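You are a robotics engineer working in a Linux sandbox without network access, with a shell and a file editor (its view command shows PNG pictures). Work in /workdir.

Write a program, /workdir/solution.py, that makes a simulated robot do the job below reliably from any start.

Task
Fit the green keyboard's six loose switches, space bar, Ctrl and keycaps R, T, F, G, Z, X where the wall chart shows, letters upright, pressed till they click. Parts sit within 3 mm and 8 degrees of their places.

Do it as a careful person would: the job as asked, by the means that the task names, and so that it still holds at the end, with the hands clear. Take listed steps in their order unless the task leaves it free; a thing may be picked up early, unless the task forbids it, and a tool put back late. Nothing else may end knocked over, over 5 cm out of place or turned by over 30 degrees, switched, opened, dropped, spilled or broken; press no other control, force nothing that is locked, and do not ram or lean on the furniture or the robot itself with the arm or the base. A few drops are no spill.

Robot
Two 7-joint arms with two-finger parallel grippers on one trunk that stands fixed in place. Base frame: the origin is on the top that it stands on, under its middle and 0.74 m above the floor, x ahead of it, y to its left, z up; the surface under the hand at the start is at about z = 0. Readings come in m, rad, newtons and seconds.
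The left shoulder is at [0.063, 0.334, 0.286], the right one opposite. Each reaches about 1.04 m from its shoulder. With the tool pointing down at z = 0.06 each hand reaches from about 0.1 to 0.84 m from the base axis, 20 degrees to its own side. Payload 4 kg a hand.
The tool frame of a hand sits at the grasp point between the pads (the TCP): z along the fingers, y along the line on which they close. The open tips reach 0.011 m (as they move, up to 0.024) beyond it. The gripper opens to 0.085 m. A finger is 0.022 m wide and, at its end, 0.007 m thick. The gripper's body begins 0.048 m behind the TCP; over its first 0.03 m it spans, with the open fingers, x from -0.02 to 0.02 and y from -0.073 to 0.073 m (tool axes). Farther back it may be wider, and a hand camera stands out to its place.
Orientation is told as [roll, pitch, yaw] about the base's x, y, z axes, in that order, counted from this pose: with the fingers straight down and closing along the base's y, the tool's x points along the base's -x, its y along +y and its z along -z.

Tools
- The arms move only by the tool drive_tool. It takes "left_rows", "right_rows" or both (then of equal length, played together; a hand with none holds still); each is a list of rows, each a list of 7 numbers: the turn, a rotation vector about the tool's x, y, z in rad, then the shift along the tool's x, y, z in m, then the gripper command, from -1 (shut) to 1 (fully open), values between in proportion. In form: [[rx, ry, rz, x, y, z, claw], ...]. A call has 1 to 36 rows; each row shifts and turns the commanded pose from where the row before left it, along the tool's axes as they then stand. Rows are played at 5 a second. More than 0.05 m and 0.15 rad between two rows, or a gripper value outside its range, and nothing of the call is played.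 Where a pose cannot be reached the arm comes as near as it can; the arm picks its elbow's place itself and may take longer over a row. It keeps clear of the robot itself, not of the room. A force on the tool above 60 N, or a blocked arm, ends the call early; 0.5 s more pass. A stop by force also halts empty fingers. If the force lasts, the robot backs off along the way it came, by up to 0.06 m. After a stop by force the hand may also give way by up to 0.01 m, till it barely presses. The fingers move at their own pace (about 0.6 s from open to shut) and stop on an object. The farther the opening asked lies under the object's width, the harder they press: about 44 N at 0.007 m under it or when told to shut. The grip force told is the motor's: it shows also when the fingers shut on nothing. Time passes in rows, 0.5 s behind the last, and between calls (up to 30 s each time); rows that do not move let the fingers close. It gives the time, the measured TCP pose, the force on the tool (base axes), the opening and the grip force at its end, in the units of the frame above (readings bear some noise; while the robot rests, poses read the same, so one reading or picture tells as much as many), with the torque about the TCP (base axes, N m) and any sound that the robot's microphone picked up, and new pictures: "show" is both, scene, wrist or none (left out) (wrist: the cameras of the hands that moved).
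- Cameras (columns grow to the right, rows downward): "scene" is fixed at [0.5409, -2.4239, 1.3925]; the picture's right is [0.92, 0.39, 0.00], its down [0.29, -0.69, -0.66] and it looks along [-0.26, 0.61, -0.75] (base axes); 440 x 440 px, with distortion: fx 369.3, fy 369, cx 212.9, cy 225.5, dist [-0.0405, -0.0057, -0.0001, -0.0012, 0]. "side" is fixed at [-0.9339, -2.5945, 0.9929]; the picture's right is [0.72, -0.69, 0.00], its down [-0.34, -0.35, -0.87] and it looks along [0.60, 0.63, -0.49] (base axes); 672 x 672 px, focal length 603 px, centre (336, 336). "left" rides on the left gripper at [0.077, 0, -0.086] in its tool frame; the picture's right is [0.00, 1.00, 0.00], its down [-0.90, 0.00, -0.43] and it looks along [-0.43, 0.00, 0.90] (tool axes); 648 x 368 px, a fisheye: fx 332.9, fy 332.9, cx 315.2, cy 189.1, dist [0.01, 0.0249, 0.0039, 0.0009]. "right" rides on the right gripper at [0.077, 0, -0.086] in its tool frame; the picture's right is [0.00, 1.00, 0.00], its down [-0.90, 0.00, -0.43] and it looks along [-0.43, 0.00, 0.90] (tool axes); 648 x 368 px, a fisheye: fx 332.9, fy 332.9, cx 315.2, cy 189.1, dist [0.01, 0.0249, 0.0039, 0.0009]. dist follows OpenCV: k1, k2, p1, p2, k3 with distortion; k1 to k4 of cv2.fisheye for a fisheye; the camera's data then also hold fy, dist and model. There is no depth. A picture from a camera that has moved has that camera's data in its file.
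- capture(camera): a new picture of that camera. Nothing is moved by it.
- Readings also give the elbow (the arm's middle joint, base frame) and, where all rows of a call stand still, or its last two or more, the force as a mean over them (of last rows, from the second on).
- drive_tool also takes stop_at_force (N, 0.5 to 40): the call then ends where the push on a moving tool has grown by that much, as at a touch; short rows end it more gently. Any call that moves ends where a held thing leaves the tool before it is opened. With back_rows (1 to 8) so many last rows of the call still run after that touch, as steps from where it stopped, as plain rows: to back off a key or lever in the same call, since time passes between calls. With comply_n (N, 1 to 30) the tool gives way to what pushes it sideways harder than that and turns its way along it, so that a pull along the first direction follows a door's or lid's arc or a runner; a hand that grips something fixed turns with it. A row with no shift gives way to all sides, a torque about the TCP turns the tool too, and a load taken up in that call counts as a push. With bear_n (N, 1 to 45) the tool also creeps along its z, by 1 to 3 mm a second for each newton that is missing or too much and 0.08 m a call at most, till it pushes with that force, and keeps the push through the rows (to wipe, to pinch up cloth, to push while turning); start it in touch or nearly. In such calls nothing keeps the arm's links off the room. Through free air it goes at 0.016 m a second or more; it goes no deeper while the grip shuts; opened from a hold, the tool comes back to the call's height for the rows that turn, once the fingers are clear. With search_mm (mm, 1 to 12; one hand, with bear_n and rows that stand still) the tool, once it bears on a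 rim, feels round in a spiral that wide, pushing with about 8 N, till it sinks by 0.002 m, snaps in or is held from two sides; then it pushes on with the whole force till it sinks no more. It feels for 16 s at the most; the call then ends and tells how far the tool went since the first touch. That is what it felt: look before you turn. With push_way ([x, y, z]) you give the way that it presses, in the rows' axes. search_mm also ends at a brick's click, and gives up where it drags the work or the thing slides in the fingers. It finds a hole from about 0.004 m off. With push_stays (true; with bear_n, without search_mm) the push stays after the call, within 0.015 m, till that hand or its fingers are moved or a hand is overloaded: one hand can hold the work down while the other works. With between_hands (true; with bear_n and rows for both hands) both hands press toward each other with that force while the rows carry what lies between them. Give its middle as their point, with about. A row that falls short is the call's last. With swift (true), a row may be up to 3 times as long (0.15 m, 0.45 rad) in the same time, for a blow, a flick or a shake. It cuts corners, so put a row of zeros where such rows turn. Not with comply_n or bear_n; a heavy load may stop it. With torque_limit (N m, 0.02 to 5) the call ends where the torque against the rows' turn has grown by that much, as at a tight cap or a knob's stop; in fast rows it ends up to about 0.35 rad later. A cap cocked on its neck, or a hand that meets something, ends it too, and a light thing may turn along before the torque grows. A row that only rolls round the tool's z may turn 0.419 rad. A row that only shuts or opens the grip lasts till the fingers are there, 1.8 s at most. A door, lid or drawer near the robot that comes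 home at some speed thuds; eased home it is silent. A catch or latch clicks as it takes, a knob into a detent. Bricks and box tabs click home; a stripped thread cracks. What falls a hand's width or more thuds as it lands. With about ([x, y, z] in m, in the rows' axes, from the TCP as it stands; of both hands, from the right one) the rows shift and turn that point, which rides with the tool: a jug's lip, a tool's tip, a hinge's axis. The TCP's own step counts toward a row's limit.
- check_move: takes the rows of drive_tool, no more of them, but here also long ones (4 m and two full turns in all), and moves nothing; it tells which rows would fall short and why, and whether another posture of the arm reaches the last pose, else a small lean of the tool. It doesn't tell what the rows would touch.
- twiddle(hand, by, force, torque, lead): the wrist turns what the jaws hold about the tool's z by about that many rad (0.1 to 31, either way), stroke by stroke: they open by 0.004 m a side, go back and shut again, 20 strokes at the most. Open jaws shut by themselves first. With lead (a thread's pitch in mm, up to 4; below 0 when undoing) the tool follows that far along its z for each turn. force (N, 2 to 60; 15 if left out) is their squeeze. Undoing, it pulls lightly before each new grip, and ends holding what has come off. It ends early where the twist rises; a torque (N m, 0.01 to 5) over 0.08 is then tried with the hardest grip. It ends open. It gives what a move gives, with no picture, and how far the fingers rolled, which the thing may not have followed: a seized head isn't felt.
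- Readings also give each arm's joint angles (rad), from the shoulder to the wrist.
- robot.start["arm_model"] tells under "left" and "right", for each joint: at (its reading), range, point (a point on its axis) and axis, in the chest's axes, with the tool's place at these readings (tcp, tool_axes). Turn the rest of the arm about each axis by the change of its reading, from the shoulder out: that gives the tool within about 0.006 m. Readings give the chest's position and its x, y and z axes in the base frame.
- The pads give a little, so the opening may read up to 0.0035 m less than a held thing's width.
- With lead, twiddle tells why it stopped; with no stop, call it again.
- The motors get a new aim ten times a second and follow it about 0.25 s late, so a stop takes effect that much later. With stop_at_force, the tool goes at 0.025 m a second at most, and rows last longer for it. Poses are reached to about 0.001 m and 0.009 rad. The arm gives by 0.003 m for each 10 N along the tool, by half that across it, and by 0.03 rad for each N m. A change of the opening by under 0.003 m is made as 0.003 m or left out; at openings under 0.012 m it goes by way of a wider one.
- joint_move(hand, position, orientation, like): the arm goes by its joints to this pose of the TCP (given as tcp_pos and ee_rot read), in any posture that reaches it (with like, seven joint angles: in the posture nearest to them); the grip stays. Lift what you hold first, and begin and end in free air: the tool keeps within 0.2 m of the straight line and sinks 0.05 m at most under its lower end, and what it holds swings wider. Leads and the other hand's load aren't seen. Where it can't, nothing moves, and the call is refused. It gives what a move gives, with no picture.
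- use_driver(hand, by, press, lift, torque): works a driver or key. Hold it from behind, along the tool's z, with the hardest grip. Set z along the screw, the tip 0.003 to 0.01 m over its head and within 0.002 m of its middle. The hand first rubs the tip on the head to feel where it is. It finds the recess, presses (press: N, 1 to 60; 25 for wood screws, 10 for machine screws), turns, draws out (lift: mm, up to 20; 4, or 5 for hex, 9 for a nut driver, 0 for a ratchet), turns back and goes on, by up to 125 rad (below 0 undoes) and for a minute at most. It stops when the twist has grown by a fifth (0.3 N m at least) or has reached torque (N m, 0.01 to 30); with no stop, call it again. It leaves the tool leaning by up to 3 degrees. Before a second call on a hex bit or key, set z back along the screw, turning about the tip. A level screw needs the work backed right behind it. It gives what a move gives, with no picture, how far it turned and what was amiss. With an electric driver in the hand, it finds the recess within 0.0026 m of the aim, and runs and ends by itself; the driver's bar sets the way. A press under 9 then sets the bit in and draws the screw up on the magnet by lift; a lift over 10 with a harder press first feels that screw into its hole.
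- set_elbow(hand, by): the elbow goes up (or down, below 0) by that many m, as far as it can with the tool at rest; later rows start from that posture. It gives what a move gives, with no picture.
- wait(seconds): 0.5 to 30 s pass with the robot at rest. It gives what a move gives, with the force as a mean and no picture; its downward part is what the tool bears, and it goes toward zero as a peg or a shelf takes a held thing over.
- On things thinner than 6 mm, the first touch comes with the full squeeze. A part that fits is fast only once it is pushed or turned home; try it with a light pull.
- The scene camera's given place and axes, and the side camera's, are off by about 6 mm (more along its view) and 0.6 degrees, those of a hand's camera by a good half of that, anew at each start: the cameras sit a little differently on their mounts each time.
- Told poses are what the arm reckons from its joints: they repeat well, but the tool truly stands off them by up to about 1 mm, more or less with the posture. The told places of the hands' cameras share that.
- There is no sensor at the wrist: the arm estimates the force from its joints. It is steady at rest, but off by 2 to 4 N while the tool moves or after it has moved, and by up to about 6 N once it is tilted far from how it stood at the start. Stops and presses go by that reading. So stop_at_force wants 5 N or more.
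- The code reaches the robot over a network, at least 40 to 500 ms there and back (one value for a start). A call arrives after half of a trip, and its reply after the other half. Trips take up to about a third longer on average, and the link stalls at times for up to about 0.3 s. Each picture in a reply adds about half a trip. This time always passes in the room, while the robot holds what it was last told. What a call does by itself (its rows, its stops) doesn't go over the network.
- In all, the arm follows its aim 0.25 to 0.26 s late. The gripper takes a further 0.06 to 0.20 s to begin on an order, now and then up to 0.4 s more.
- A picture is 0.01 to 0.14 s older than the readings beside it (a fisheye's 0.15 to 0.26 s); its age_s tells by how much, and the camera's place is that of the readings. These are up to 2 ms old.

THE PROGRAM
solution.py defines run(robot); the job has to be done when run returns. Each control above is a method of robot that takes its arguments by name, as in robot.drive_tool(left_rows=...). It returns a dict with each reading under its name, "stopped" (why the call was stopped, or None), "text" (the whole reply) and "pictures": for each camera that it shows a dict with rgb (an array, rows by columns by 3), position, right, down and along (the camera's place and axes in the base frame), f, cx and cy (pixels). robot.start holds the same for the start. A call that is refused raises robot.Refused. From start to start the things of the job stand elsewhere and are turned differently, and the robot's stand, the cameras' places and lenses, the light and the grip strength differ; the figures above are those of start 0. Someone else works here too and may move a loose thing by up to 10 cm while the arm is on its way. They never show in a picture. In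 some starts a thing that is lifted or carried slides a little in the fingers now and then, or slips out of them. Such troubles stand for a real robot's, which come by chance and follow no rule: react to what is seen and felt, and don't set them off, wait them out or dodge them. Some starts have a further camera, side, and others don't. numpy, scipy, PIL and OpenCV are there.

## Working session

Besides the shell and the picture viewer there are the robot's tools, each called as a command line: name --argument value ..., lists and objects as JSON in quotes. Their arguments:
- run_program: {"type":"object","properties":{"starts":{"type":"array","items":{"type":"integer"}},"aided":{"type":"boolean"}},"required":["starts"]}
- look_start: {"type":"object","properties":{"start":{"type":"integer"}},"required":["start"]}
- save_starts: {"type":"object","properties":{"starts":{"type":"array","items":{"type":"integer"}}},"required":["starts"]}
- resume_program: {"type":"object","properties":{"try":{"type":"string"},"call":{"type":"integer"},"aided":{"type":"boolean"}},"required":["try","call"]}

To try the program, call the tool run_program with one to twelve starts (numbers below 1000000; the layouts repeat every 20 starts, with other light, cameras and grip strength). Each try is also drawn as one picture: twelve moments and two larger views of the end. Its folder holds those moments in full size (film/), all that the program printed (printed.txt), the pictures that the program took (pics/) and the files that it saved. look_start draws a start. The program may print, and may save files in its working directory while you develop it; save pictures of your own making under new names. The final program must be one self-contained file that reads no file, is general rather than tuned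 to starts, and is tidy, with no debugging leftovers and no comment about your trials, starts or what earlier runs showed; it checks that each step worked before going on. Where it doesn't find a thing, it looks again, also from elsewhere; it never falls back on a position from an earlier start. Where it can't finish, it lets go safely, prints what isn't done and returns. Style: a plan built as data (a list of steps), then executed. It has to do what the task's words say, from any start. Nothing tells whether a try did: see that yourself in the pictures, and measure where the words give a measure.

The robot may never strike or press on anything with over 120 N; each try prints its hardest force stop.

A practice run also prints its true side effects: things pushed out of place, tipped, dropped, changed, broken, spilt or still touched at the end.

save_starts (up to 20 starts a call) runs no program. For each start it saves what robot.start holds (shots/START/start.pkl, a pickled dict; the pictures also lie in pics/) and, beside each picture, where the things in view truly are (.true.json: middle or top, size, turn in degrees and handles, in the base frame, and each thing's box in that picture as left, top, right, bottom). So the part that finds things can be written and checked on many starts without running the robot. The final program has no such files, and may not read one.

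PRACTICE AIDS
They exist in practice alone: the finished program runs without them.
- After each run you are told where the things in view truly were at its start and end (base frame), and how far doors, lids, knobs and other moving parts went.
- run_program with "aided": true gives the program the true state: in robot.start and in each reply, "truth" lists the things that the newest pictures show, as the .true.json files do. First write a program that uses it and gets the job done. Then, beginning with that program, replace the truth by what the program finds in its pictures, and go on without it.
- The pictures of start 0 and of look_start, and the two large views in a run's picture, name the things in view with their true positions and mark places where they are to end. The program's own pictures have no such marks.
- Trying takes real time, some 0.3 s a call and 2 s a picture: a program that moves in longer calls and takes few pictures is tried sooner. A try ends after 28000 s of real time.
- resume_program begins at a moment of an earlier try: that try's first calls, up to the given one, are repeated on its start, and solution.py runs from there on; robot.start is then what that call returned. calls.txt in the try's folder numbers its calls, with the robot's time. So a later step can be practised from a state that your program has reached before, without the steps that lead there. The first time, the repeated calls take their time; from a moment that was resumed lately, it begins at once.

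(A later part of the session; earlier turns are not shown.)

run_program --starts '[47,70,74,81,84,86]' --aided true

```text
start 47: the program ran to its end; ended at 1308 s after 852 calls; force stops 0; side effects: none; picture: runs/024_start47/film.png
truly, at the start (base frame, m): red key switch middle [0.35, 0.025, 0.01], turned -121.0 degrees; red key switch middle [0.352, -0.01, 0.01], turned -99.0 degrees; red key switch middle [0.356, -0.042, 0.01], turned -88.0 degrees; red key switch middle [0.382, 0.027, 0.01], turned -72.0 degrees; brown key switch middle [0.385, -0.004, 0.01], turned -75.0 degrees; brown key switch middle [0.388, -0.04, 0.01], turned -77.0 degrees; letter keycap middle [0.326, 0.186, 0.009], turned -69.0 degrees; letter keycap middle [0.325, 0.15, 0.009], turned -95.0 degrees; letter keycap middle [0.325, 0.118, 0.009], turned -74.0 degrees; letter keycap middle [0.361, 0.186, 0.009], turned -89.0 degrees; letter keycap middle [0.362, 0.151, 0.009], turned -74.0 degrees; letter keycap middle [0.36, 0.115, 0.009], turned -80.0 degrees; space bar middle [0.21, -0.184, 0.005], turned 88.0 degrees; control keycap middle [0.335, -0.102, 0.005], turned 112.0 degrees; kettle lid middle [0.561, 0.404, 0.215], turned to -0.0 degrees (shut 0.0, open 82.0); lid middle [0.66, 0.2, 0.21], turned -90.0 degrees
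truly, at the end (base frame, m): red key switch middle [0.264, 0.044, 0.014], turned -88.0 degrees; red key switch middle [0.264, 0.025, 0.014], turned -88.0 degrees; red key switch middle [0.265, 0.006, 0.014], turned -88.0 degrees; red key switch middle [0.266, -0.022, 0.014], turned -88.0 degrees; brown key switch middle [0.267, -0.051, 0.014], turned -88.0 degrees; brown key switch middle [0.244, 0.053, 0.014], turned -88.0 degrees; letter keycap middle [0.241, 0.148, 0.028], turned -88.0 degrees; letter keycap middle [0.241, 0.129, 0.028], turned -88.0 degrees; letter keycap middle [0.222, 0.143, 0.028], turned -88.0 degrees; letter keycap middle [0.223, 0.124, 0.028], turned -92.0 degrees; letter keycap middle [0.379, -0.076, 0.005], turned 88.0 degrees; letter keycap middle [0.202, 0.17, 0.028], turned -88.0 degrees; space bar middle [0.185, 0.11, 0.028], turned 89.0 degrees; control keycap middle [0.18, 0.229, 0.028], turned -91.0 degrees; switch tray middle [0.37, 0.0, 0.009], turned -86.0 degrees; keycap middle [0.46, 0.03, 0.028], turned -81.0 degrees
truly, parts that move: kettle lid turns from 0 (shut) to 82 (open) degrees: -0 at the start, -0 to -0 on the way, -0 at the end; desk fan vanes turns from 0 (shut) to 180 (open) degrees: 0 at the start, 0 to 0 on the way, 0 at the end; page down key socket slides from 0 (shut) to 0 (open) mm: -0 at the start, -0 to -0 on the way, -0 at the end; page up key socket slides from 0 (shut) to 0 (open) mm: -0 at the start, -0 to -0 on the way, -0 at the end; back key socket slides from 0 (shut) to 0 (open) mm: -0 at the start, -0 to 0.1 on the way, 0.1 at the end; backslash key socket slides from 0 (shut) to 0 (open) mm: -0 at the start, -0 to -0 on the way, -0 at the end; quote key socket slides from 0 (shut) to 0 (open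) mm: -0 at the start, -0 to -0 on the way, -0 at the end; shift key socket slides from 0 (shut) to 0 (open) mm: -0 at the start, -0 to -0 on the way, -0 at the end
R something is in the fingers' way
G the G does not sit on G
Z the keyboard cannot be measured
Z the keyboard cannot be measured
Z the keyboard cannot be measured
Z the right arm stopped: stopped in row 11 (right hand): the held thing 
Z something is in the fingers' way
Z something is in the fingers' way
Z the jaws closed on nothing
Z the jaws closed on nothing
FAILED Z

start 70: the program ran to its end; ended at 1292 s after 747 calls; force stops 0; side effects: none; picture: runs/024_start70/film.png
truly, at the start (base frame, m): red key switch middle [0.338, 0.119, 0.01], turned -118.0 degrees; red key switch middle [0.342, 0.085, 0.01], turned -96.0 degrees; red key switch middle [0.348, 0.053, 0.01], turned -85.0 degrees; red key switch middle [0.37, 0.123, 0.01], turned -69.0 degrees; brown key switch middle [0.374, 0.092, 0.01], turned -72.0 degrees; brown key switch middle [0.379, 0.056, 0.01], turned -74.0 degrees; letter keycap middle [0.339, 0.262, 0.009], turned -73.0 degrees; letter keycap middle [0.336, 0.226, 0.009], turned -99.0 degrees; letter keycap middle [0.334, 0.193, 0.009], turned -78.0 degrees; letter keycap middle [0.374, 0.259, 0.009], turned -93.0 degrees; letter keycap middle [0.373, 0.224, 0.009], turned -77.0 degrees; letter keycap middle [0.368, 0.188, 0.009], turned -84.0 degrees; space bar middle [0.344, -0.068, 0.005], turned -112.0 degrees; control keycap middle [0.258, -0.06, 0.005], turned 119.0 degrees; kettle lid middle [0.561, 0.454, 0.215], turned to -0.0 degrees (shut 0.0, open 82.0); kettle middle [0.56, 0.426, 0.114], turned -90.0 degrees
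truly, at the end (base frame, m): red key switch middle [0.269, 0.057, 0.014], turned -87.0 degrees; red key switch middle [0.268, 0.076, 0.014], turned -87.0 degrees; red key switch middle [0.267, 0.095, 0.014], turned -87.0 degrees; red key switch middle [0.27, 0.028, 0.014], turned -87.0 degrees; brown key switch middle [0.247, 0.103, 0.014], turned -87.0 degrees; brown key switch middle [0.272, 0.0, 0.014], turned -87.0 degrees; letter keycap middle [0.243, 0.198, 0.028], turned -89.0 degrees; letter keycap middle [0.244, 0.179, 0.028], turned -88.0 degrees; letter keycap middle [0.224, 0.193, 0.028], turned -88.0 degrees; letter keycap middle [0.225, 0.174, 0.028], turned -87.0 degrees; letter keycap middle [0.202, 0.239, 0.028], turned -88.0 degrees; letter keycap middle [0.203, 0.22, 0.028], turned -87.0 degrees; space bar middle [0.187, 0.16, 0.028], turned -90.0 degrees; control keycap middle [0.146, 0.262, 0.005], turned -77.0 degrees; home key socket middle [0.272, 0.0, 0.007], slid to -0.0 (shut 0.0, open 0.0); keycap middle [0.47, 0.02, 0.028], turned -81.0 degrees
truly, parts that move: kettle lid turns from 0 (shut) to 82 (open) degrees: -0 at the start, -0 to -0 on the way, -0 at the end; desk fan vanes turns from 0 (shut) to 180 (open) degrees: 0 at the start, 0 to 0 on the way, 0 at the end; volume down button slides from 0 (shut) to 2 (open) mm: -0 at the start, -0 to -0 on the way, -0 at the end; page down key socket slides from 0 (shut) to 0 (open) mm: -0 at the start, -0 to -0 on the way, -0 at the end; page up key socket slides from 0 (shut) to 0 (open) mm: -0 at the start, -0 to -0 on the way, -0 at the end; back key socket slides from 0 (shut) to 0 (open) mm: -0 at the start, -0 to -0 on the way, -0 at the end; backslash key socket slides from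 0 (shut) to 0 (open) mm: -0 at the start, -0 to -0 on the way, -0 at the end; quote key socket slides from 0 (shut) to 0 (open) mm: -0 at the start, -0 to -0 on the way, -0 at the end
Ctrl the right arm stopped: a pose is out of its reach
Ctrl the right arm stopped: a pose is out of its reach
Ctrl the right arm stopped: a pose is out of its reach
Ctrl the jaws closed on nothing
Ctrl the right arm stopped: a pose is out of its reach
Ctrl the right arm stopped: stopped in row 23 (right hand): the held thing 
Ctrl the right arm stopped: a pose is out of its reach
Ctrl the right arm stopped: a pose is out of its reach
FAILED Ctrl

start 74: the program ran to its end; ended at 1064 s after 707 calls; force stops 0; side effects: none; picture: runs/024_start74/film.png
truly, at the start (base frame, m): red key switch middle [0.388, 0.019, 0.01], turned -118.0 degrees; red key switch middle [0.392, -0.015, 0.01], turned -96.0 degrees; red key switch middle [0.398, -0.047, 0.01], turned -85.0 degrees; red key switch middle [0.42, 0.023, 0.01], turned -69.0 degrees; brown key switch middle [0.424, -0.008, 0.01], turned -72.0 degrees; brown key switch middle [0.429, -0.044, 0.01], turned -74.0 degrees; letter keycap middle [0.381, 0.169, 0.009], turned -70.0 degrees; letter keycap middle [0.379, 0.133, 0.009], turned -96.0 degrees; letter keycap middle [0.379, 0.101, 0.009], turned -75.0 degrees; letter keycap middle [0.416, 0.168, 0.009], turned -90.0 degrees; letter keycap middle [0.416, 0.133, 0.009], turned -75.0 degrees; letter keycap middle [0.414, 0.097, 0.009], turned -81.0 degrees; space bar middle [0.349, -0.217, 0.005], turned 128.0 degrees; control keycap middle [0.365, -0.129, 0.005], turned 86.0 degrees; kettle lid middle [0.611, 0.354, 0.215], turned to -0.0 degrees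 (shut 0.0, open 82.0); lid middle [0.71, 0.15, 0.21], turned -90.0 degrees
truly, at the end (base frame, m): red key switch middle [0.313, -0.006, 0.014], turned -88.0 degrees; red key switch middle [0.314, -0.025, 0.014], turned -88.0 degrees; red key switch middle [0.315, -0.044, 0.014], turned -88.0 degrees; red key switch middle [0.316, -0.073, 0.014], turned -88.0 degrees; brown key switch middle [0.317, -0.101, 0.014], turned -88.0 degrees; brown key switch middle [0.294, 0.002, 0.014], turned -88.0 degrees; letter keycap middle [0.29, 0.097, 0.028], turned -88.0 degrees; letter keycap middle [0.291, 0.078, 0.028], turned -88.0 degrees; letter keycap middle [0.271, 0.092, 0.028], turned -87.0 degrees; letter keycap middle [0.272, 0.073, 0.028], turned -88.0 degrees; letter keycap middle [0.251, 0.138, 0.028], turned -87.0 degrees; letter keycap middle [0.251, 0.119, 0.028], turned -88.0 degrees; space bar middle [0.235, 0.059, 0.028], turned 90.0 degrees; control keycap middle [0.23, 0.178, 0.028], turned -91.0 degrees; zero key socket middle [0.313, -0.006, 0.007], slid to -0.0 (shut 0.0, open 0.0); minus key socket middle [0.314, -0.025, 0.007], slid to -0.0 (shut 0.0, open 0.0)
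truly, parts that move: kettle lid turns from 0 (shut) to 82 (open) degrees: -0 at the start, -0 to -0 on the way, -0 at the end; home key socket slides from 0 (shut) to 0 (open) mm: -0 at the start, -0 to -0 on the way, -0 at the end; right key socket slides from 0 (shut) to 0 (open) mm: -0 at the start, -0 to -0 on the way, -0 at the end; end key socket slides from 0 (shut) to 0 (open) mm: -0 at the start, -0 to -0 on the way, -0 at the end; switch stem slides from 0 (shut) to 3 (open) mm: -0 at the start, -0 to 3.2 on the way, -0 at the end; back key socket slides from 0 (shut) to 0 (open) mm: -0 at the start, -0 to -0 on the way, -0 at the end; backslash key socket slides from 0 (shut) to 0 (open) mm: -0 at the start, -0 to -0 on the way, -0 at the end; quote key socket slides from 0 (shut) to 0 (open) mm: -0 at the start, -0 to -0 on the way, -0 at the end
Z the keyboard cannot be measured
Z the right arm stopped: stopped in row 4 (right hand): the held thing l

start 81: the program did not end by itself; ended at 20813 s after 18449 calls; force stops 0; side effects: keycap rack is still touched; orange keycap is still touched; picture: runs/024_start81/film.png
truly, at the start (base frame, m): red key switch middle [0.394, 0.019, 0.01], turned -123.0 degrees; red key switch middle [0.395, -0.016, 0.01], turned -101.0 degrees; red key switch middle [0.399, -0.048, 0.01], turned -90.0 degrees; red key switch middle [0.426, 0.02, 0.01], turned -73.0 degrees; brown key switch middle [0.428, -0.011, 0.01], turned -76.0 degrees; brown key switch middle [0.43, -0.047, 0.01], turned -79.0 degrees; letter keycap middle [0.381, 0.187, 0.009], turned -65.0 degrees; letter keycap middle [0.383, 0.151, 0.009], turned -91.0 degrees; letter keycap middle [0.385, 0.118, 0.009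], turned -70.0 degrees; letter keycap middle [0.416, 0.189, 0.009], turned -85.0 degrees; letter keycap middle [0.42, 0.154, 0.009], turned -70.0 degrees; letter keycap middle [0.42, 0.118, 0.009], turned -76.0 degrees; space bar middle [0.383, -0.214, 0.005], turned 96.0 degrees; control keycap middle [0.274, -0.163, 0.005], turned -98.0 degrees; kettle lid middle [0.611, 0.355, 0.215], turned to -0.0 degrees (shut 0.0, open 82.0); lid middle [0.71, 0.15, 0.21], turned -90.0 degrees
truly, at the end (base frame, m): red key switch middle [0.314, -0.006, 0.014], turned -88.0 degrees; red key switch middle [0.315, -0.025, 0.014], turned -88.0 degrees; red key switch middle [0.317, -0.072, 0.014], turned -88.0 degrees; red key switch middle [0.316, -0.044, 0.014], turned -88.0 degrees; brown key switch middle [0.318, -0.1, 0.014], turned -88.0 degrees; brown key switch middle [0.295, 0.003, 0.014], turned 3.0 degrees; letter keycap middle [0.291, 0.098, 0.028], turned -87.0 degrees; letter keycap middle [0.291, 0.079, 0.028], turned -87.0 degrees; letter keycap middle [0.272, 0.092, 0.028], turned -88.0 degrees; letter keycap middle [0.273, 0.073, 0.028], turned -87.0 degrees; letter keycap middle [0.396, -0.123, 0.005], turned -130.0 degrees; letter keycap middle [0.421, 0.119, 0.009], turned -76.0 degrees; space bar middle [0.235, 0.06, 0.028], turned 89.0 degrees; control keycap middle [0.23, 0.179, 0.028], turned -91.0 degrees; keycap middle [0.532, -0.021, 0.028], turned -84.0 degrees; keycap middle [0.536, -0.051, 0.028], turned -84.0 degrees
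truly, parts that move: kettle lid turns from 0 (shut) to 82 (open) degrees: -0 at the start, -0 to -0 on the way, -0 at the end; home key socket slides from 0 (shut) to 0 (open) mm: -0 at the start, -0 to -0 on the way, -0 at the end; right key socket slides from 0 (shut) to 0 (open) mm: -0 at the start, -0 to -0 on the way, -0 at the end; end key socket slides from 0 (shut) to 0 (open) mm: -0 at the start, -0 to -0 on the way, -0 at the end; switch stem slides from 0 (shut) to 3 (open) mm: -0 at the start, -0 to 3.2 on the way, -0 at the end; back key socket slides from 0 (shut) to 0 (open) mm: -0 at the start, -0 to -0 on the way, -0 at the end; backslash key socket slides from 0 (shut) to 0 (open) mm: -0 at the start, -0 to -0 on the way, -0 at the end; quote key socket slides from 0 (shut) to 0 (open) mm: -0 at the start, -0 to -0 on the way, -0 at the end
= the red is no longer where it was
O the right arm stopped: stopped in row 6 (right hand): the held thing l
Z the keyboard cannot be measured
Z the keyboard cannot be measured
Z the keyboard cannot be measured
Z the jaws closed on nothing

start 84: the program ran to its end; ended at 1015 s after 646 calls; force stops 0; side effects: none; picture: runs/024_start84/film.png
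truly, at the start (base frame, m): red key switch middle [0.382, 0.013, 0.01], turned -120.0 degrees; red key switch middle [0.384, -0.021, 0.01], turned -99.0 degrees; red key switch middle [0.388, -0.053, 0.01], turned -88.0 degrees; red key switch middle [0.414, 0.015, 0.01], turned -71.0 degrees; brown key switch middle [0.417, -0.015, 0.01], turned -74.0 degrees; brown key switch middle [0.42, -0.051, 0.01], turned -76.0 degrees; letter keycap middle [0.382, 0.167, 0.009], turned -67.0 degrees; letter keycap middle [0.382, 0.131, 0.009], turned -93.0 degrees; letter keycap middle [0.383, 0.099, 0.009], turned -72.0 degrees; letter keycap middle [0.417, 0.168, 0.009], turned -87.0 degrees; letter keycap middle [0.419, 0.133, 0.009], turned -71.0 degrees; letter keycap middle [0.418, 0.097, 0.009], turned -78.0 degrees; space bar middle [0.381, -0.203, 0.005], turned 90.0 degrees; control keycap middle [0.279, -0.306, 0.005], turned 53.0 degrees; kettle lid middle [0.611, 0.355, 0.215], turned to -0.0 degrees (shut 0.0, open 82.0); kettle switch middle [0.513, 0.303, 0.038], turned to 0.0 degrees (shut 0.0, open 14.0)
truly, at the end (base frame, m): red key switch middle [0.314, -0.006, 0.014], turned -88.0 degrees; red key switch middle [0.315, -0.025, 0.014], turned -88.0 degrees; red key switch middle [0.316, -0.044, 0.014], turned -88.0 degrees; red key switch middle [0.317, -0.072, 0.014], turned -88.0 degrees; brown key switch middle [0.318, -0.101, 0.014], turned -88.0 degrees; brown key switch middle [0.295, 0.003, 0.014], turned -88.0 degrees; letter keycap middle [0.291, 0.098, 0.028], turned -88.0 degrees; letter keycap middle [0.292, 0.079, 0.028], turned -88.0 degrees; letter keycap middle [0.272, 0.092, 0.028], turned -88.0 degrees; letter keycap middle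 [0.273, 0.073, 0.028], turned -88.0 degrees; letter keycap middle [0.251, 0.139, 0.028], turned -87.0 degrees; letter keycap middle [0.252, 0.12, 0.028], turned -88.0 degrees; space bar middle [0.236, 0.06, 0.028], turned 89.0 degrees; control keycap middle [0.231, 0.179, 0.028], turned -91.0 degrees; zero key socket middle [0.314, -0.006, 0.007], slid to -0.0 (shut 0.0, open 0.0); minus key socket middle [0.315, -0.025, 0.007], slid to -0.0 (shut 0.0, open 0.0)
truly, parts that move: kettle lid turns from 0 (shut) to 82 (open) degrees: -0 at the start, -0 to -0 on the way, -0 at the end; kettle switch turns from 0 (shut) to 14 (open) degrees: 0 at the start, 0 to 0 on the way, 0 at the end; home key socket slides from 0 (shut) to 0 (open) mm: -0 at the start, -0 to -0 on the way, -0 at the end; right key socket slides from 0 (shut) to 0 (open) mm: -0 at the start, -0 to -0 on the way, -0 at the end; end key socket slides from 0 (shut) to 0 (open) mm: -0 at the start, -0 to -0 on the way, -0 at the end; back key socket slides from 0 (shut) to 0 (open) mm: -0 at the start, -0 to -0 on the way, -0 at the end; backslash key socket slides from 0 (shut) to 0 (open) mm: -0 at the start, -0 to -0 on the way, -0 at the end; quote key socket slides from 0 (shut) to 0 (open) mm: -0 at the start, -0 to -0 on the way, -0 at the end
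R something is in the fingers' way

start 86: the program ran to its end; ended at 3743 s after 2281 calls; force stops 0; side effects: none; picture: runs/024_start86/film.png
truly, at the start (base frame, m): red key switch middle [0.386, -0.007, 0.01], turned -127.0 degrees; red key switch middle [0.385, -0.041, 0.01], turned -105.0 degrees; red key switch middle [0.386, -0.074, 0.01], turned -94.0 degrees; red key switch middle [0.419, -0.008, 0.01], turned -78.0 degrees; brown key switch middle [0.418, -0.039, 0.01], turned -81.0 degrees; brown key switch middle [0.417, -0.075, 0.01], turned -83.0 degrees; letter keycap middle [0.382, 0.145, 0.009], turned -71.0 degrees; letter keycap middle [0.38, 0.109, 0.009], turned -96.0 degrees; letter keycap middle [0.38, 0.077, 0.009], turned -75.0 degrees; letter keycap middle [0.417, 0.144, 0.009], turned -91.0 degrees; letter keycap middle [0.417, 0.109, 0.009], turned -75.0 degrees; letter keycap middle [0.414, 0.073, 0.009], turned -81.0 degrees; space bar middle [0.239, -0.323, 0.005], turned -97.0 degrees; control keycap middle [0.259, -0.176, 0.005], turned 153.0 degrees; keycap middle [0.52, -0.08, 0.028], turned -81.0 degrees; keycap middle [0.515, -0.05, 0.028], turned -81.0 degrees
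truly, at the end (base frame, m): red key switch middle [0.315, -0.008, 0.014], turned -88.0 degrees; red key switch middle [0.316, -0.027, 0.014], turned -87.0 degrees; red key switch middle [0.316, -0.046, 0.014], turned -88.0 degrees; red key switch middle [0.318, -0.074, 0.014], turned -87.0 degrees; brown key switch middle [0.319, -0.103, 0.014], turned -88.0 degrees; brown key switch middle [0.295, 0.001, 0.014], turned -87.0 degrees; letter keycap middle [0.386, -0.222, 0.008], turned -53.0 degrees; letter keycap middle [0.292, 0.077, 0.028], turned -88.0 degrees; letter keycap middle [0.273, 0.09, 0.028], turned -85.0 degrees; letter keycap middle [0.275, 0.073, 0.029], turned -90.0 degrees; letter keycap middle [0.417, -0.155, 0.008], turned 45.0 degrees; letter keycap middle [0.252, 0.118, 0.028], turned -88.0 degrees; space bar middle [0.239, -0.323, 0.005], turned -97.0 degrees; control keycap middle [0.231, 0.176, 0.028], turned -91.0 degrees; zero key socket middle [0.315, -0.008, 0.007], slid to -0.0 (shut 0.0, open 0.0); minus key socket middle [0.316, -0.027, 0.007], slid to -0.0 (shut 0.0, open 0.0)
truly, parts that move: home key socket slides from 0 (shut) to 0 (open) mm: -0 at the start, -0 to -0 on the way, -0 at the end; right key socket slides from 0 (shut) to 0 (open) mm: -0 at the start, -0 to -0 on the way, -0 at the end; end key socket slides from 0 (shut) to 0 (open) mm: -0 at the start, -0 to -0 on the way, -0 at the end; back key socket slides from 0 (shut) to 0 (open) mm: -0 at the start, -0 to 0.1 on the way, 0.1 at the end; backslash key socket slides from 0 (shut) to 0 (open) mm: -0 at the start, -0 to -0 on the way, -0 at the end; quote key socket slides from 0 (shut) to 0 (open) mm: -0 at the start, -0 to -0 on the way, -0 at the end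; shift key socket slides from 0 (shut) to 0 (open) mm: -0 at the start, -0 to -0 on the way, -0 at the end; switch stem slides from 0 (shut) to 3 (open) mm: -0 at the start, -0 to 3.2 on the way, -0 at the end
= the red is not felt where it was seen
Space the right arm stopped: a pose is out of its reach
Space the jaws closed on nothing
Space the jaws closed on nothing
Space the jaws closed on nothing
Space the jaws closed on nothing
Space the jaws closed on nothing
Space the jaws closed on nothing
Space the jaws closed on nothing
FAILED Space
R the R does not sit on R
R the jaws closed on nothing
R the jaws closed on nothing
R the jaws closed on nothing
R the jaws closed on nothing
R the R does not come to stand upright
R the jaws closed on nothing
R the jaws closed on nothing
FAILED R
F something is in the fingers' way
G the G does not sit on G
G the jaws closed on nothing
G the jaws closed on nothing
G the G does not come to stand upright
G the jaws closed on nothing
G the jaws closed on nothing
G the jaws closed on nothing
G the jaws closed on nothing
FAILED G
Z no loose Z is to be seen
Z no loose Z is to be seen
Z no loose Z is to be seen
Z no loose Z is to be seen
Z no loose Z is to be seen
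Z no loose Z is to be seen
Z no loose Z is to be seen
Z no loose Z is to be seen
FAILED Z
```

```bash
cd /workdir && grep -n -A200 "== Z" runs/024_start47/log.txt | cut -c1-230 | head -90
```

```text
165:#93 == Z Z 900.4
166-#94  seen Z ('Z', 0.95)
167-#97  pick Z seen-shift [ 0.2 -0.1 -0.5] turn [-0.  0.  0.] clear [2.4]
168-#97   in [0.9 0.4 0.4] -0.4
169-#97   shut [0.9 0.4 0.4] 16.1 17.3
170-#98   kb lost 0.23 [ 1.3 -1.2  0. ]
171-#100 kb 0.3035007 [224.9  90.5  13.5] 0.03999999999999938
172-#101   kb lost 0.24 [0. 0. 0.]
173-#103 kb 0.2998121 [223.7  90.5  13.5] 0.03999999999999938
174-#104   kb lost 0.23 [ 1.3 -1.2  0. ]
175-#106 kb 0.30588886 [224.9  90.5  13.5] 0.03999999999999938
176-#106 TROUBLE the keyboard cannot be measured [253.1  91.8 143.9]
177-#108   down [ 0.4 -0.7  5.1] True
178-#109  astray [ 334.  -112.     9.6] ('Z', 0.95, [334.1, -113.5, 9.6]) [('lette', [334.0, -114.0, 5.0], -122.0, 0)]
179-#110  seen Z ('Z', 0.95)
180-#111  pick Z seen-shift [-0.1 -0.1 -0.6] turn [-0.  0.  0.] clear [6.1]
181-#111   in [-0.1  0.2  0.6] 1.0
182-#111   shut [-0.2  0.2  0.6] 16.1 17.3
183-#112   kb lost 0.22 [ 0.  -1.2  0. ]
184-#114 kb 0.30253044 [224.9  90.5  13.5] 0.03999999999999938
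185-#115   kb lost 0.22 [0. 0. 0.]
186-#117 kb 0.30985752 [224.9  90.5  13.5] 0.03999999999999938
187-#118   kb lost 0.21 [0. 0. 0.]
188-#120 kb 0.3001723 [224.9  90.5  13.5] 0.03999999999999938
189-#120 TROUBLE the keyboard cannot be measured [254.   90.9 144.5]
190-#122   down [ 0.6 -0.9  3.3] True
191-#123  astray [ 334.  -112.     9.6] ('Z', 0.95, [334.4, -112.7, 9.6]) [('lette', [334.0, -113.0, 5.0], -123.0, 0)]
192-#124  seen Z ('Z', 0.95)
193-#125  pick Z seen-shift [-0.2  0.3 -0.2] turn [-0.  0.  0.] clear [6.1]
194-#125   in [-0.2 -0.5  0.1] 1.1
195-#125   shut [-0.1 -0.7 -0.3] 16.1 17.3
196-#126   kb lost 0.23 [0. 0. 0.]
197-#128 kb 0.30069453 [224.9  90.5  13.5] 0.03999999999999938
198-#129   kb lost 0.22 [0. 0. 0.]
199-#131 kb 0.28635043 [225.   89.3  13.5] 0.03999999999999938
200-#132   kb lost 0.22 [-0.   1.2  0. ]
201-#134 kb 0.30215424 [224.9  90.5  13.5] 0.03999999999999938
202-#134 TROUBLE the keyboard cannot be measured [253.6  90.4 143.6]
203-#134 TROUBLE the right arm stopped: stopped in row 11 (right hand): the held thing left the tool; the commanded pose is now the measured one [ 363.9 -116.3  160.2]
204-#135  astray [ 363.9 -116.3    9.6] None []
205-#136   change [286.8  79.1   8. ] 1.57 16 0
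206-#136   change [ 290.8 -422.1    8. ] 3.14 124 0
207-#136   change [381.8 -78.5   8. ] 1.57 433 0
208-#136   change [415.6  46.7   8. ] 1.57 31 0
209-#136   change [ 453.  -447.2    8. ] 1.17 316 0
210-#137   change [381.8 -78.2   8. ] 1.57 420 0
211-#137   change [471.3  52.1   8. ] 1.57 39 0
212-#138   change [178.1 -64.2  27.4] 3.14 47 0
213-#138   change [179.1  11.3  27.4] 1.57 175 0
214-#138   change [183.8 -25.3  27.4] 1.57 96 0
215-#138   change [183.5  -7.7  27.4] 1.57 125 0
216-#138   change [187.5 -61.9  27.4] 3.14 59 0
217-#138   change [203.3  52.6  30.7] 1.57 18 0
218-#138   change [206.9 -57.7  21.5] 3.14 74 0
219-#138   change [212.3 -12.7  21.5] 3.14 35 0
220-#138   change [217.5  20.3  21.5] 1.57 43 0
221-#138   change [228.7 -25.7  21.5] 1.57 153 0
222-#138   change [236.2  -6.9  21.5] 1.57 39 0
223-#138   change [243.  -56.4  21.5] 3.14 117 0
224-#138   change [266.3  38.8  30.7] 3.14 127 0
225-#138   change [264.4  51.3  30.7] 1.57 74 0
226-#138   change [273.3 -54.2  27.4] 3.14 47 0
227-#138   change [275.3  29.6  27.4] 1.57 31 0
228-#138   change [274.3   3.   27.4] 1.57 64 0
229-#138   change [ 285.  -420.4    8. ] 3.14 43 0
230-#138   change [275.3 -18.6  27.4] 3.14 212 0
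231-#138   change [375.7 -78.6   8. ] 1.57 368 0
232-#139  astray [381.8 -78.5   9.6] ('Z', 0.95, [378.9, -75.9, 9.6]) [('lette', [379.0, -76.0, 5.0], 88.0, 0)]
233-#140  seen Z ('Z', 0.95)
234-#141  pick Z seen-shift [ 0.   0.1 -0.4] turn [-360.    0.    0.] clear [6.1]
235-#141   in [ 1.9 -1.5 -6.2] 16.0
236-#141 TROUBLE something is in the fingers' way [380.8 -74.3  11.2]
237-#142  astray [380.8 -74.3   9.6] ('Z', 0.96, [378.9, -75.7, 9.6]) [('lette', [379.0, -76.0, 5.0], 88.0, 0)]
238-#143  seen Z ('Z', 0.95)
239-#144  pick Z seen-shift [ 0.1  0.4 -0.3] turn [0. 0. 0.] clear [6.1]
240-#144   in [ 1.1 -2.2 -6.2] 18.1
241-#144 TROUBLE something is in the fingers' way [380.4 -73.3  11.3]
242-#145   change [ 294.7 -426.5    8. ] 0.31 1116 0
243-#145   change [ 313.7 -325.6    8. ] 1.37 282 0
244-#145   change [ 360.6 -332.2    8. ] 1.57 172 0
245-#145   change [381.5 -78.1   8. ] 1.57 404 3
246-#145   change [ 443.7 -372.5    8. ] 3.14 388 0
247-#145   change [ 447.7 -478.9    8. ] 1.57 225 0
248-#145   change [471.   53.2   8. ] 1.57 31 0
249-#145   change [ 483.1 -439.4    8. ] 1.4 3347 0
250-#146   change [ 296.6 -426.8    8. ] 0.39 1024 0
251-#146   change [ 309.8 -324.8    8. ] 1.46 202 0
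252-#146   change [ 349.8 -330.7    8. ] 1.57 188 0
253-#146   change [381.8 -78.5   8. ] 1.57 404 3
254-#146   change [ 441.1 -370.7    8. ] 3.14 227 0
```

```bash
cd /workdir && sed -n '/== Space/,/== Z/p' runs/024_start47/log.txt | cut -c1-200 | head -120
```

```text
#51 == Space Space 469.2
#52  seen Space ('Space', 0.72)
#56  fetch [ 210.4 -184.6    9.6] [-89. -12.   0.] [ 294. -174.    0.]
#56   grab [ 0.4  0.4 -0.6] [-89. -12.   0.] 28.3 16.1 True
#56   down [ 0.3  0.1 -0.8] True
#57  seen Space ('Space', 0.72)
#58  pick Space seen-shift [ 0.   0.  -0.2] turn [-90.   0.   0.] clear [4.3]
#58   in [-0.6  0.7  0.4] -0.4
#58   shut [-0.6  0.7  0.4] 16.1 17.1
#59   kb 0.24 [-0.4 -0.6]
#59   hold [ 0.6 -0.7 -6.4] [ 2.3 -0.7 -6.4] 0.69 0.013
#59   set [ 0.2 -0.3  0.6] -0.2
#60   kb 0.32 [-0.3  0.2]
#60   on key ('Space', 0.81, [-0.1, 0.1], -0.0)
#60   press heard: snap [(16.6, 5.2), (16.5, 10.6), (16.4, 14.2), (16.3, 18.5), (15.2, 20.9)]
#60 == Ctrl Ctrl 577.5
#61  seen Ctrl ('Ctrl', 0.87)
#65  pick Ctrl seen-shift [-0.1 -0.2 -0.3] turn [-90.   0.   0.] clear [4.3]
#65   in [-0.  -0.1  0.5] 0.3
#65   shut [-0.  -0.1  0.5] 16.1 17.3
#65 off aim [0.8 1.4 1.5] [ 0.001 -0.004  0.002]
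#66   kb 0.21 [ 0.8 -0.2]
#66   hold [ 0.   0.1 -6.5] [ 0.9 -0.2 -6.5] 0.79 -0.012
#66   set [-0.  -0.   0.6] 0.0
#67   kb 0.26 [-0.9  0.5]
#67   on key ('Ctrl', 0.86, [0.1, -0.6], -0.1)
#67   press heard: snap [(16.8, 4.2), (16.6, 8.0), (16.2, 11.4), (16.1, 14.9), (15.0, 17.2)]
#67 == R R 650.2
#68  seen R ('R', 0.93)
#70  pick R seen-shift [ 0.2  0.2 -0.4] turn [-90.   0.   0.] clear [0.1 1.3]
#70   in [-0.3 -0.  -0.2] 2.4
#70   in2 [ 0.8  0.3 -2. ] 6.0 17.3
#70 TROUBLE something is in the fingers' way [332.7 182.5  11. ]
#71  astray [332.7 182.5  13.6] ('R', 0.93, [331.9, 187.5, 13.6]) [('lette', [331.0, 188.0, 9.0], -85.0, 0), ('lette', [326.0, 152.0, 9.0], -96.0, 0), ('lette', [363.0, 187.0, 9.0], -90.0, 0), ('keyca
#72  seen R ('R', 0.93)
#73  pick R seen-shift [-0.1  0.2 -0.5] turn [-0.  0.  4.] clear [1.  2.1]
#73   in [-0.2  0.   0.4] -0.2
#73   in2 [ 0.2 -0.1  0.5] 0.1 17.3
#73   shut [ 0.2 -0.1  0.5] 16.1 17.5
#74   kb 0.32 [0.3 0.2]
#74   hold [-2.7  0.1 -4.7] [-2.1 -0.  -4.7] 0.92 0.008
#74   set [0.5 0.3 0.8] 0.0
#75   kb 0.27 [-0.2  0.1]
#75   on key ('R', 0.94, [-0.4, -0.3], -0.1)
#75   press heard: snap [(16.3, 4.1), (16.0, 10.0), (16.3, 13.2), (15.1, 16.6)]
#75 == T T 741.3
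#76  seen T ('T', 0.95)
#78  pick T seen-shift [ 0.6 -0.4 -0.6] turn [0. 0. 0.] clear [2.1]
#78   in [0.1 0.  0.3] -0.2
#78   shut [ 0.2 -0.1  0.5] 16.1 16.8
#79   kb 0.33 [ 0.  -0.1]
#79   hold [-0.1  0.1 -4.7] [ 0.6  0.2 -4.7] 0.93 -0.007
#79   set [-0.5 -0.5 -0.4] 1.0
#80   kb 0.28 [0.5 0.1]
#80   on key ('T', 0.96, [-0.1, 0.3], 0.0)
#80   press heard: snap [(16.3, 4.7), (16.0, 9.3), (15.8, 12.5), (15.0, 16.4)]
#80 == F F 788.0
#81  seen F ('F', 0.95)
#84  pick F seen-shift [ 0.7  0.1 -0.4] turn [-0.  0. -4.] clear [1.3 2.8]
#84   in [ 0.1 -0.1  0.2] -0.3
#84   in2 [ 0.1 -0.4  0.9] 0.2 16.8
#84   shut [ 0.1 -0.3  0.8] 16.1 17.1
#85   kb 0.31 [-0.3 -0.3]
#85   hold [ 2.4  0.3 -5. ] [ 3.4  0.3 -5. ] 0.95 0.006
#85   set [0.1 0.3 0.5] 0.8
#86   kb 0.29 [-0.3  0.3]
#86   on key ('F', 0.95, [-0.3, 0.4], 1.0)
#86   press heard: snap [(16.7, 3.9), (16.5, 9.8), (16.2, 13.4), (15.1, 15.7)]
#86 == G G 843.2
#87  seen G ('G', 0.9)
#89 off aim [ 0.8 -1.7  1.3] [ 0.007 -0.002 -0.002]
#90  pick G seen-shift [ 0.2 -0.  -0.5] turn [0. 0. 4.] clear [1.3 0.9]
#90   in [-0.3 -0.4  0.3] -0.2
#90   in2 [-0.4 -0.6  0.1] 0.5 16.8
#90   shut [-0.4 -0.6  0.1] 16.1 17.6
#91   kb 0.31 [ 0.4 -0.2]
#91   hold [ 0.4  0.6 -4.3] [ 0.9 -0.2 -4.3] 0.89 -0.02
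#91   set [ 0.1 -0.7 -0.5] -0.3
#92   kb 0.29 [-0.3  0.1]
#92   on key ('G', 0.89, [-0.3, -0.2], -5.8)
#92 TROUBLE the G does not sit on G [278.8 124.9  50. ]
#93   kb 0.29 [0.2 0.3]
#93   on key ('G', 0.89, [-0.3, -0.3], -2.3)
#93   press heard: snap [(16.5, 4.0), (16.2, 10.1), (15.2, 11.6)]
#93 == Z Z 900.4
```

```bash
cd /workdir; for s in 47 70 74 81 84 86; do echo $s; ls -l --time-style=full-iso runs/024_start$s | awk '{print $7,$9}' | tr '\n' ' '; echo; ls -l --time-style=full-iso runs/024_start$s/pics | sed -n '2p;$p' | awk '{print $7,$9}'; done; nproc; tail -5 runs/024_start81/trace.txt | cut -c1-250; tail -32 runs/024_start81/log.txt | cut -c1-200
```

```text
47
  15:10:12.711104096 cal.npy 00:00:00.000000000 calls.txt 15:43:05.943413891 film 00:00:00.000000000 film.png 15:41:52.641750312 log.txt 15:41:37.500895194 pics 15:40:39.164522721 printed.txt 15:09:09.646093375 solution.py 15:41:59.341015992 trace.txt 
00:00:00.000000000 000_left.json
00:00:00.000000000 903_right.png
70
  15:10:14.601894524 cal.npy 00:00:00.000000000 calls.txt 15:39:44.715406537 film 00:00:00.000000000 film.png 15:38:30.209144338 log.txt 15:38:10.816078184 pics 15:30:11.762258707 printed.txt 15:09:09.090817578 solution.py 15:38:36.284389056 trace.txt 
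00:00:00.000000000 000_left.json
00:00:00.000000000 795_right.png
74
  15:10:11.225302365 cal.npy 00:00:00.000000000 calls.txt 15:36:16.095398912 film 00:00:00.000000000 film.png 15:35:14.642622824 log.txt 15:35:02.731722474 pics 15:31:53.718449620 printed.txt 15:09:09.871339475 solution.py 15:35:18.738477020 trace.txt 
00:00:00.000000000 000_left.json
00:00:00.000000000 752_right.png
81
  15:10:33.233785413 cal.npy 00:00:00.000000000 calls.txt 23:07:42.992388916 film 00:00:00.000000000 film.png 15:39:39.605440931 log.txt 15:39:50.123034964 pics 15:39:18.576423775 printed.txt 15:09:34.390719970 solution.py 22:56:14.668395224 trace.txt 
00:00:00.000000000 000_left.json
00:00:00.000000000 858_right.png
84
  15:10:33.862791726 cal.npy 00:00:00.000000000 calls.txt 15:34:51.807395831 film 00:00:00.000000000 film.png 15:34:11.512513777 log.txt 15:33:57.640858794 pics 15:24:55.080825173 printed.txt 15:09:34.602206418 solution.py 15:34:15.807394515 trace.txt 
00:00:00.000000000 000_left.json
00:00:00.000000000 690_right.png
86
  15:10:16.906371366 cal.npy 00:00:00.000000000 calls.txt 16:25:02.135505856 film 00:00:00.000000000 film.png 16:22:27.387158820 log.txt 16:22:05.870546092 pics 16:20:48.519033833 printed.txt 15:09:10.032748042 solution.py 16:22:34.182485025 trace.txt 
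00:00:00.000000000 000_left.json
00:00:00.000000000 991_right.png
2
20807.7 #158 tip [532.1  -6.4  17.1] turn [-1.57  0.    0.  ] el [ 0.43 -0.27  0.48] q [ 0.18  1.1  -0.91  1.34  0.89  1.13  0.38] w 37.5 ["right joints allow a turn about the tool's z of: [4.712, -2.793]"]
20808.8 #158 tip [532.1  -6.4  17.1] turn [-1.57  0.    0.  ] el [ 0.43 -0.27  0.48] q [ 0.18  1.1  -0.91  1.34  0.89  1.13  0.38] w 37.5 ["right joints allow a turn about the tool's z of: [4.712, -2.793]"]
20809.9 #158 tip [532.1  -6.4  17.1] turn [-1.57  0.    0.  ] el [ 0.43 -0.27  0.48] q [ 0.18  1.1  -0.91  1.34  0.89  1.13  0.38] w 37.5 ["right joints allow a turn about the tool's z of: [4.712, -2.793]"]
20811.0 #158 tip [532.1  -6.4  17.1] turn [-1.57  0.    0.  ] el [ 0.43 -0.27  0.48] q [ 0.18  1.1  -0.91  1.34  0.89  1.13  0.38] w 37.5 ["right joints allow a turn about the tool's z of: [4.712, -2.793]"]
20812.1 #158 tip [532.1  -6.4  17.1] turn [-1.57  0.    0.  ] el [ 0.43 -0.27  0.48] q [ 0.18  1.1  -0.91  1.34  0.89  1.13  0.38] w 37.5 ["right joints allow a turn about the tool's z of: [4.712, -2.793]"]
#147   change [ 397.5 -127.1    8. ] 1.57 437 4
#147   change [5.238e+02 3.000e-01 8.000e+00] 3.14 35 0
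#147   change [ 545.7 -376.8    8. ] 1.57 49 0
#148   change [321.   33.2  30.8] 3.14 31 0
#148   change [320.3  52.8  30.8] 1.57 39 0
#148   change [ 327.8 -105.4   27.5] 3.14 57 0
#148   change [ 397.8 -127.     8. ] 1.57 450 4
#148   change [531.7  -3.5   8. ] 3.14 151 0
#149   change [ 303.2 -115.9   27.5] 1.57 53 0
#149   change [317.  -43.4  30.8] 1.57 54 0
#149   change [ 319.3 -115.8   30.8] 1.57 97 0
#149   change [ 396.8 -126.1    8. ] 1.57 450 4
#149   change [ 503.4 -280.9    8. ] 3.14 43 0
#149   change [512.7  -1.3   8. ] 1.57 31 0
#149   change [ 515.6 -390.     8. ] 1.57 31 0
#149   change [ 515.2 -369.8    8. ] 3.14 75 0
#149   change [519.6 -17.8   8. ] 1.57 54 0
#149   change [527.8  -1.3   8. ] 1.57 255 0
#149   change [539.4 -39.4   8. ] 3.14 98 0
#149   change [ 542.2 -354.7    8. ] 1.57 47 0
#149   change [ 547.  -377.9    8. ] 2.96 948 0
#149   change [ 557.4 -347.5    8. ] 1.57 47 0
#149   change [ 567.1 -379.2    8. ] 3.14 65 0
#149 off aim [2.1 0.2 0.9] [ 0.     0.    -0.002]
#150  astray [ 319.3 -115.8   29.1] None [('brown', [318.0, -100.0, 14.0], -88.0, 0)]
#152   grab [-0.1  0.6 -0.4] [-90.   0.   0.] 34.3 8.4 False
#152 TROUBLE the jaws closed on nothing [ 319.2 -115.2   20.2]
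#153   change [ 397.5 -126.9    8. ] 1.57 450 5
#154   change [ 397.1 -127.1    8. ] 1.57 450 5
#155   change [ 397.8 -127.     8. ] 1.57 450 5
#155   change [530.9  -7.2   8. ] 3.14 153 0
#156  astray [530.9  -7.2   9.6] None [('keyca', [510.0, -20.0, 28.0], -81.0, 0)]
```

```bash
cd /workdir && sed -n '/== Ctrl/,/== R/p' runs/024_start70/log.txt | grep -v change | cut -c1-220 | head -40; grep -n "short" runs/024_start70/trace.txt | cut -c1-420 | head -8
```

```text
#52 == Ctrl Ctrl 513.1
#53  seen Ctrl ('Ctrl', 0.91)
#57  pick Ctrl seen-shift [ 0.5 -0.6 -0.4] turn [180.   0.   0.] clear [4.3]
#57   in [0.2 0.  0.7] -2.5
#57   shut [0.2 0.  0.6] 20.7 17.0
#57 TROUBLE the right arm stopped: a pose is out of its reach [141.3 238.3  39.1]
#59   down [ 0.5 -0.5  0.6] True
#60  astray [346.  -18.    9.6] ('Ctrl', 0.82, [346.3, -18.4, 9.6]) [('contr', [346.0, -17.0, 5.0], 63.0, 0)]
#61  seen Ctrl ('Ctrl', 0.81)
#62  pick Ctrl seen-shift [ 0.1 -0.4 -0.1] turn [-180.    0.    0.] clear [4.3]
#62   in [-0.1 -1.1  0. ] -2.1
#62   shut [-0.1 -1.1 -0.1] 20.7 17.2
#62 TROUBLE the right arm stopped: a pose is out of its reach [143.6 251.1  41. ]
#64   down [-0.2  0.2  3.3] True
#65  astray [348.  -18.    9.6] ('Ctrl', 0.79, [347.3, -17.5, 9.6]) [('contr', [347.0, -16.0, 5.0], 64.0, 0)]
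#66  seen Ctrl ('Ctrl', 0.82)
#67  pick Ctrl seen-shift [ 0.5 -0.1 -0.3] turn [-180.    0.    0.] clear [4.3]
#67   in [ 0.2 -0.5 -0.1] -3.0
#67   shut [ 0.1 -0.5 -0.1] 20.7 17.6
#67 TROUBLE the right arm stopped: a pose is out of its reach [143.5 250.4  40.2]
#69   down [0.5 0.7 1.5] True
#71 off aim [2.  0.9 0.9] [-0.002  0.002  0.007]
#73  astray [332.8 -18.6   9.6] None [('contr', [344.0, -17.0, 5.0], 64.0, 0)]
#75   grab [ 0.8 -0.2  8. ] [-90.   0.   0.] 34.3 8.6 False
#75 TROUBLE the jaws closed on nothing [333.6 -18.7   9.2]
#76  astray [333.6 -18.7   9.6] ('Ctrl', 0.82, [338.0, -20.0, 9.6]) [('contr', [338.0, -18.0, 5.0], 64.0, 0)]
#77  seen Ctrl ('Ctrl', 0.82)
#78  pick Ctrl seen-shift [ 0.2 -0.  -0.1] turn [-180.    0.    0.] clear [4.3]
#78   in [-0.2  0.1  0.2] -1.5
#78   shut [-0.2  0.2  0.2] 20.7 17.3
#78 TROUBLE the right arm stopped: a pose is out of its reach [143.5 254.8  40.4]
#78 off aim [ 3.2  1.7 -0.8] [-0.005 -0.005  0.004]
#80   down [ 1.3 -0.2  1.2] True
#80 off aim [-2.5  0.4 -0.4] [-0.006 -0.002  0.006]
#81  astray [344.  -18.    9.6] ('Ctrl', 0.82, [344.6, -18.3, 9.6]) [('contr', [344.0, -16.0, 5.0], 64.0, 0)]
#82  seen Ctrl ('Ctrl', 0.82)
#83  pick Ctrl seen-shift [ 0.2 -0.4 -0.3] turn [-180.    0.    0.] clear [4.3]
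#83   in [-0.4 -0.  -0. ] -2.7
#83   shut [-0.5  0.1 -0.1] 20.7 16.9
#83 TROUBLE the right arm stopped: stopped in row 23 (right hand): the held thing left the tool; the commanded pose is now the measured one [145.7 252.9  41.2]
301:556.3 #57 tip [141.3 238.3  39.1] turn [-3.1  0.   0. ] el [0.03 0.   0.55] q [ 1.66  0.9   0.45  1.34 -0.42  1.   -0.7 ] w 20.7 ["right hand out of reach, approached as far as the arm can: row 29 (row 29: the arm would meet the robot's body; short by 0.012 m and 0.122 rad)", "right joints allow a turn about the tool's z of: [1.047, -0.175]", 'head pan, tilt: [-0.138, 1.119]']
340:624.0 #62 tip [143.6 251.1  41. ] turn [-3.1  0.   0. ] el [-0.    0.01  0.52] q [ 1.78  0.97  0.71  1.3  -0.65  1.1  -0.74] w 20.7 ["right hand out of reach, approached as far as the arm can: row 22 (row 22: the arm would meet the robot's body; short by 0.011 m and 0.087 rad)", "right joints allow a turn about the tool's z of: [0.0, 0.0]", 'head pan, tilt: [-0.138, 1.119]']
376:687.9 #67 tip [143.5 250.4  40.2] turn [-3.1  0.   0. ] el [-0.01  0.02  0.51] q [ 1.79  0.99  0.75  1.29 -0.68  1.12 -0.72] w 20.7 ["right hand out of reach, approached as far as the arm can: row 22 (row 22: the arm would meet the robot's body; short by 0.011 m and 0.087 rad)", "right joints allow a turn about the tool's z of: [0.0, 0.0]", 'head pan, tilt: [-0.138, 1.119]']
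440:803.9 #78 tip [143.5 254.8  40.4] turn [-3.1  0.   0. ] el [-0.01  0.02  0.51] q [ 1.79  1.    0.76  1.27 -0.7   1.14 -0.74] w 20.7 ["right hand out of reach, approached as far as the arm can: row 22 (row 22: the arm would meet the robot's body; short by 0.008 m and 0.052 rad)", "right joints allow a turn about the tool's z of: [0.0, 0.0]", 'head pan, tilt: [-0.138, 1.119]']
479:871.7 #83 tip [145.7 252.9  41.2] turn [-3.1  0.   0. ] el [-0.01  0.02  0.51] q [ 1.8   0.99  0.76  1.29 -0.69  1.12 -0.71] w 18.3 ["right hand out of reach, approached as far as the arm can: row 22 (row 22: the arm would meet the robot's body; short by 0.012 m and 0.087 rad)", "right joints allow a turn about the tool's z of: [0.0, 0.0]", 'head pan, tilt: [-0.138, 1.119]', 'stopped in row 23 (right hand): the h
481:874.1 #83 tip [148.8 253.9  50. ] turn [0. 0. 0.] el [-0.    0.01  0.52] q [ 1.78  0.97  0.74  1.27 -0.66  1.13 -0.62] w 8.6 ["right hand out of reach, approached as far as the arm can: row 2 (row 2: the arm would meet the robot's body; short by 0.004 m and 0.122 rad)", "right joints allow a turn about the tool's z of: [0.175, 0.0]", 'head pan, tilt: [-0.138, 1.119]']
483:876.2 #83 tip [150.  253.7  49.7] turn [0. 0. 0.] el [-0.    0.01  0.52] q [ 1.78  0.97  0.74  1.27 -0.65  1.13 -0.6 ] w 8.6 ["right hand out of reach, approached as far as the arm can: row 1 (row 1: the arm would meet the robot's body; short by 0.002 m and 0.105 rad)", "right joints allow a turn about the tool's z of: [0.175, 0.0]", 'head pan, tilt: [-0.138, 1.119]']
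```

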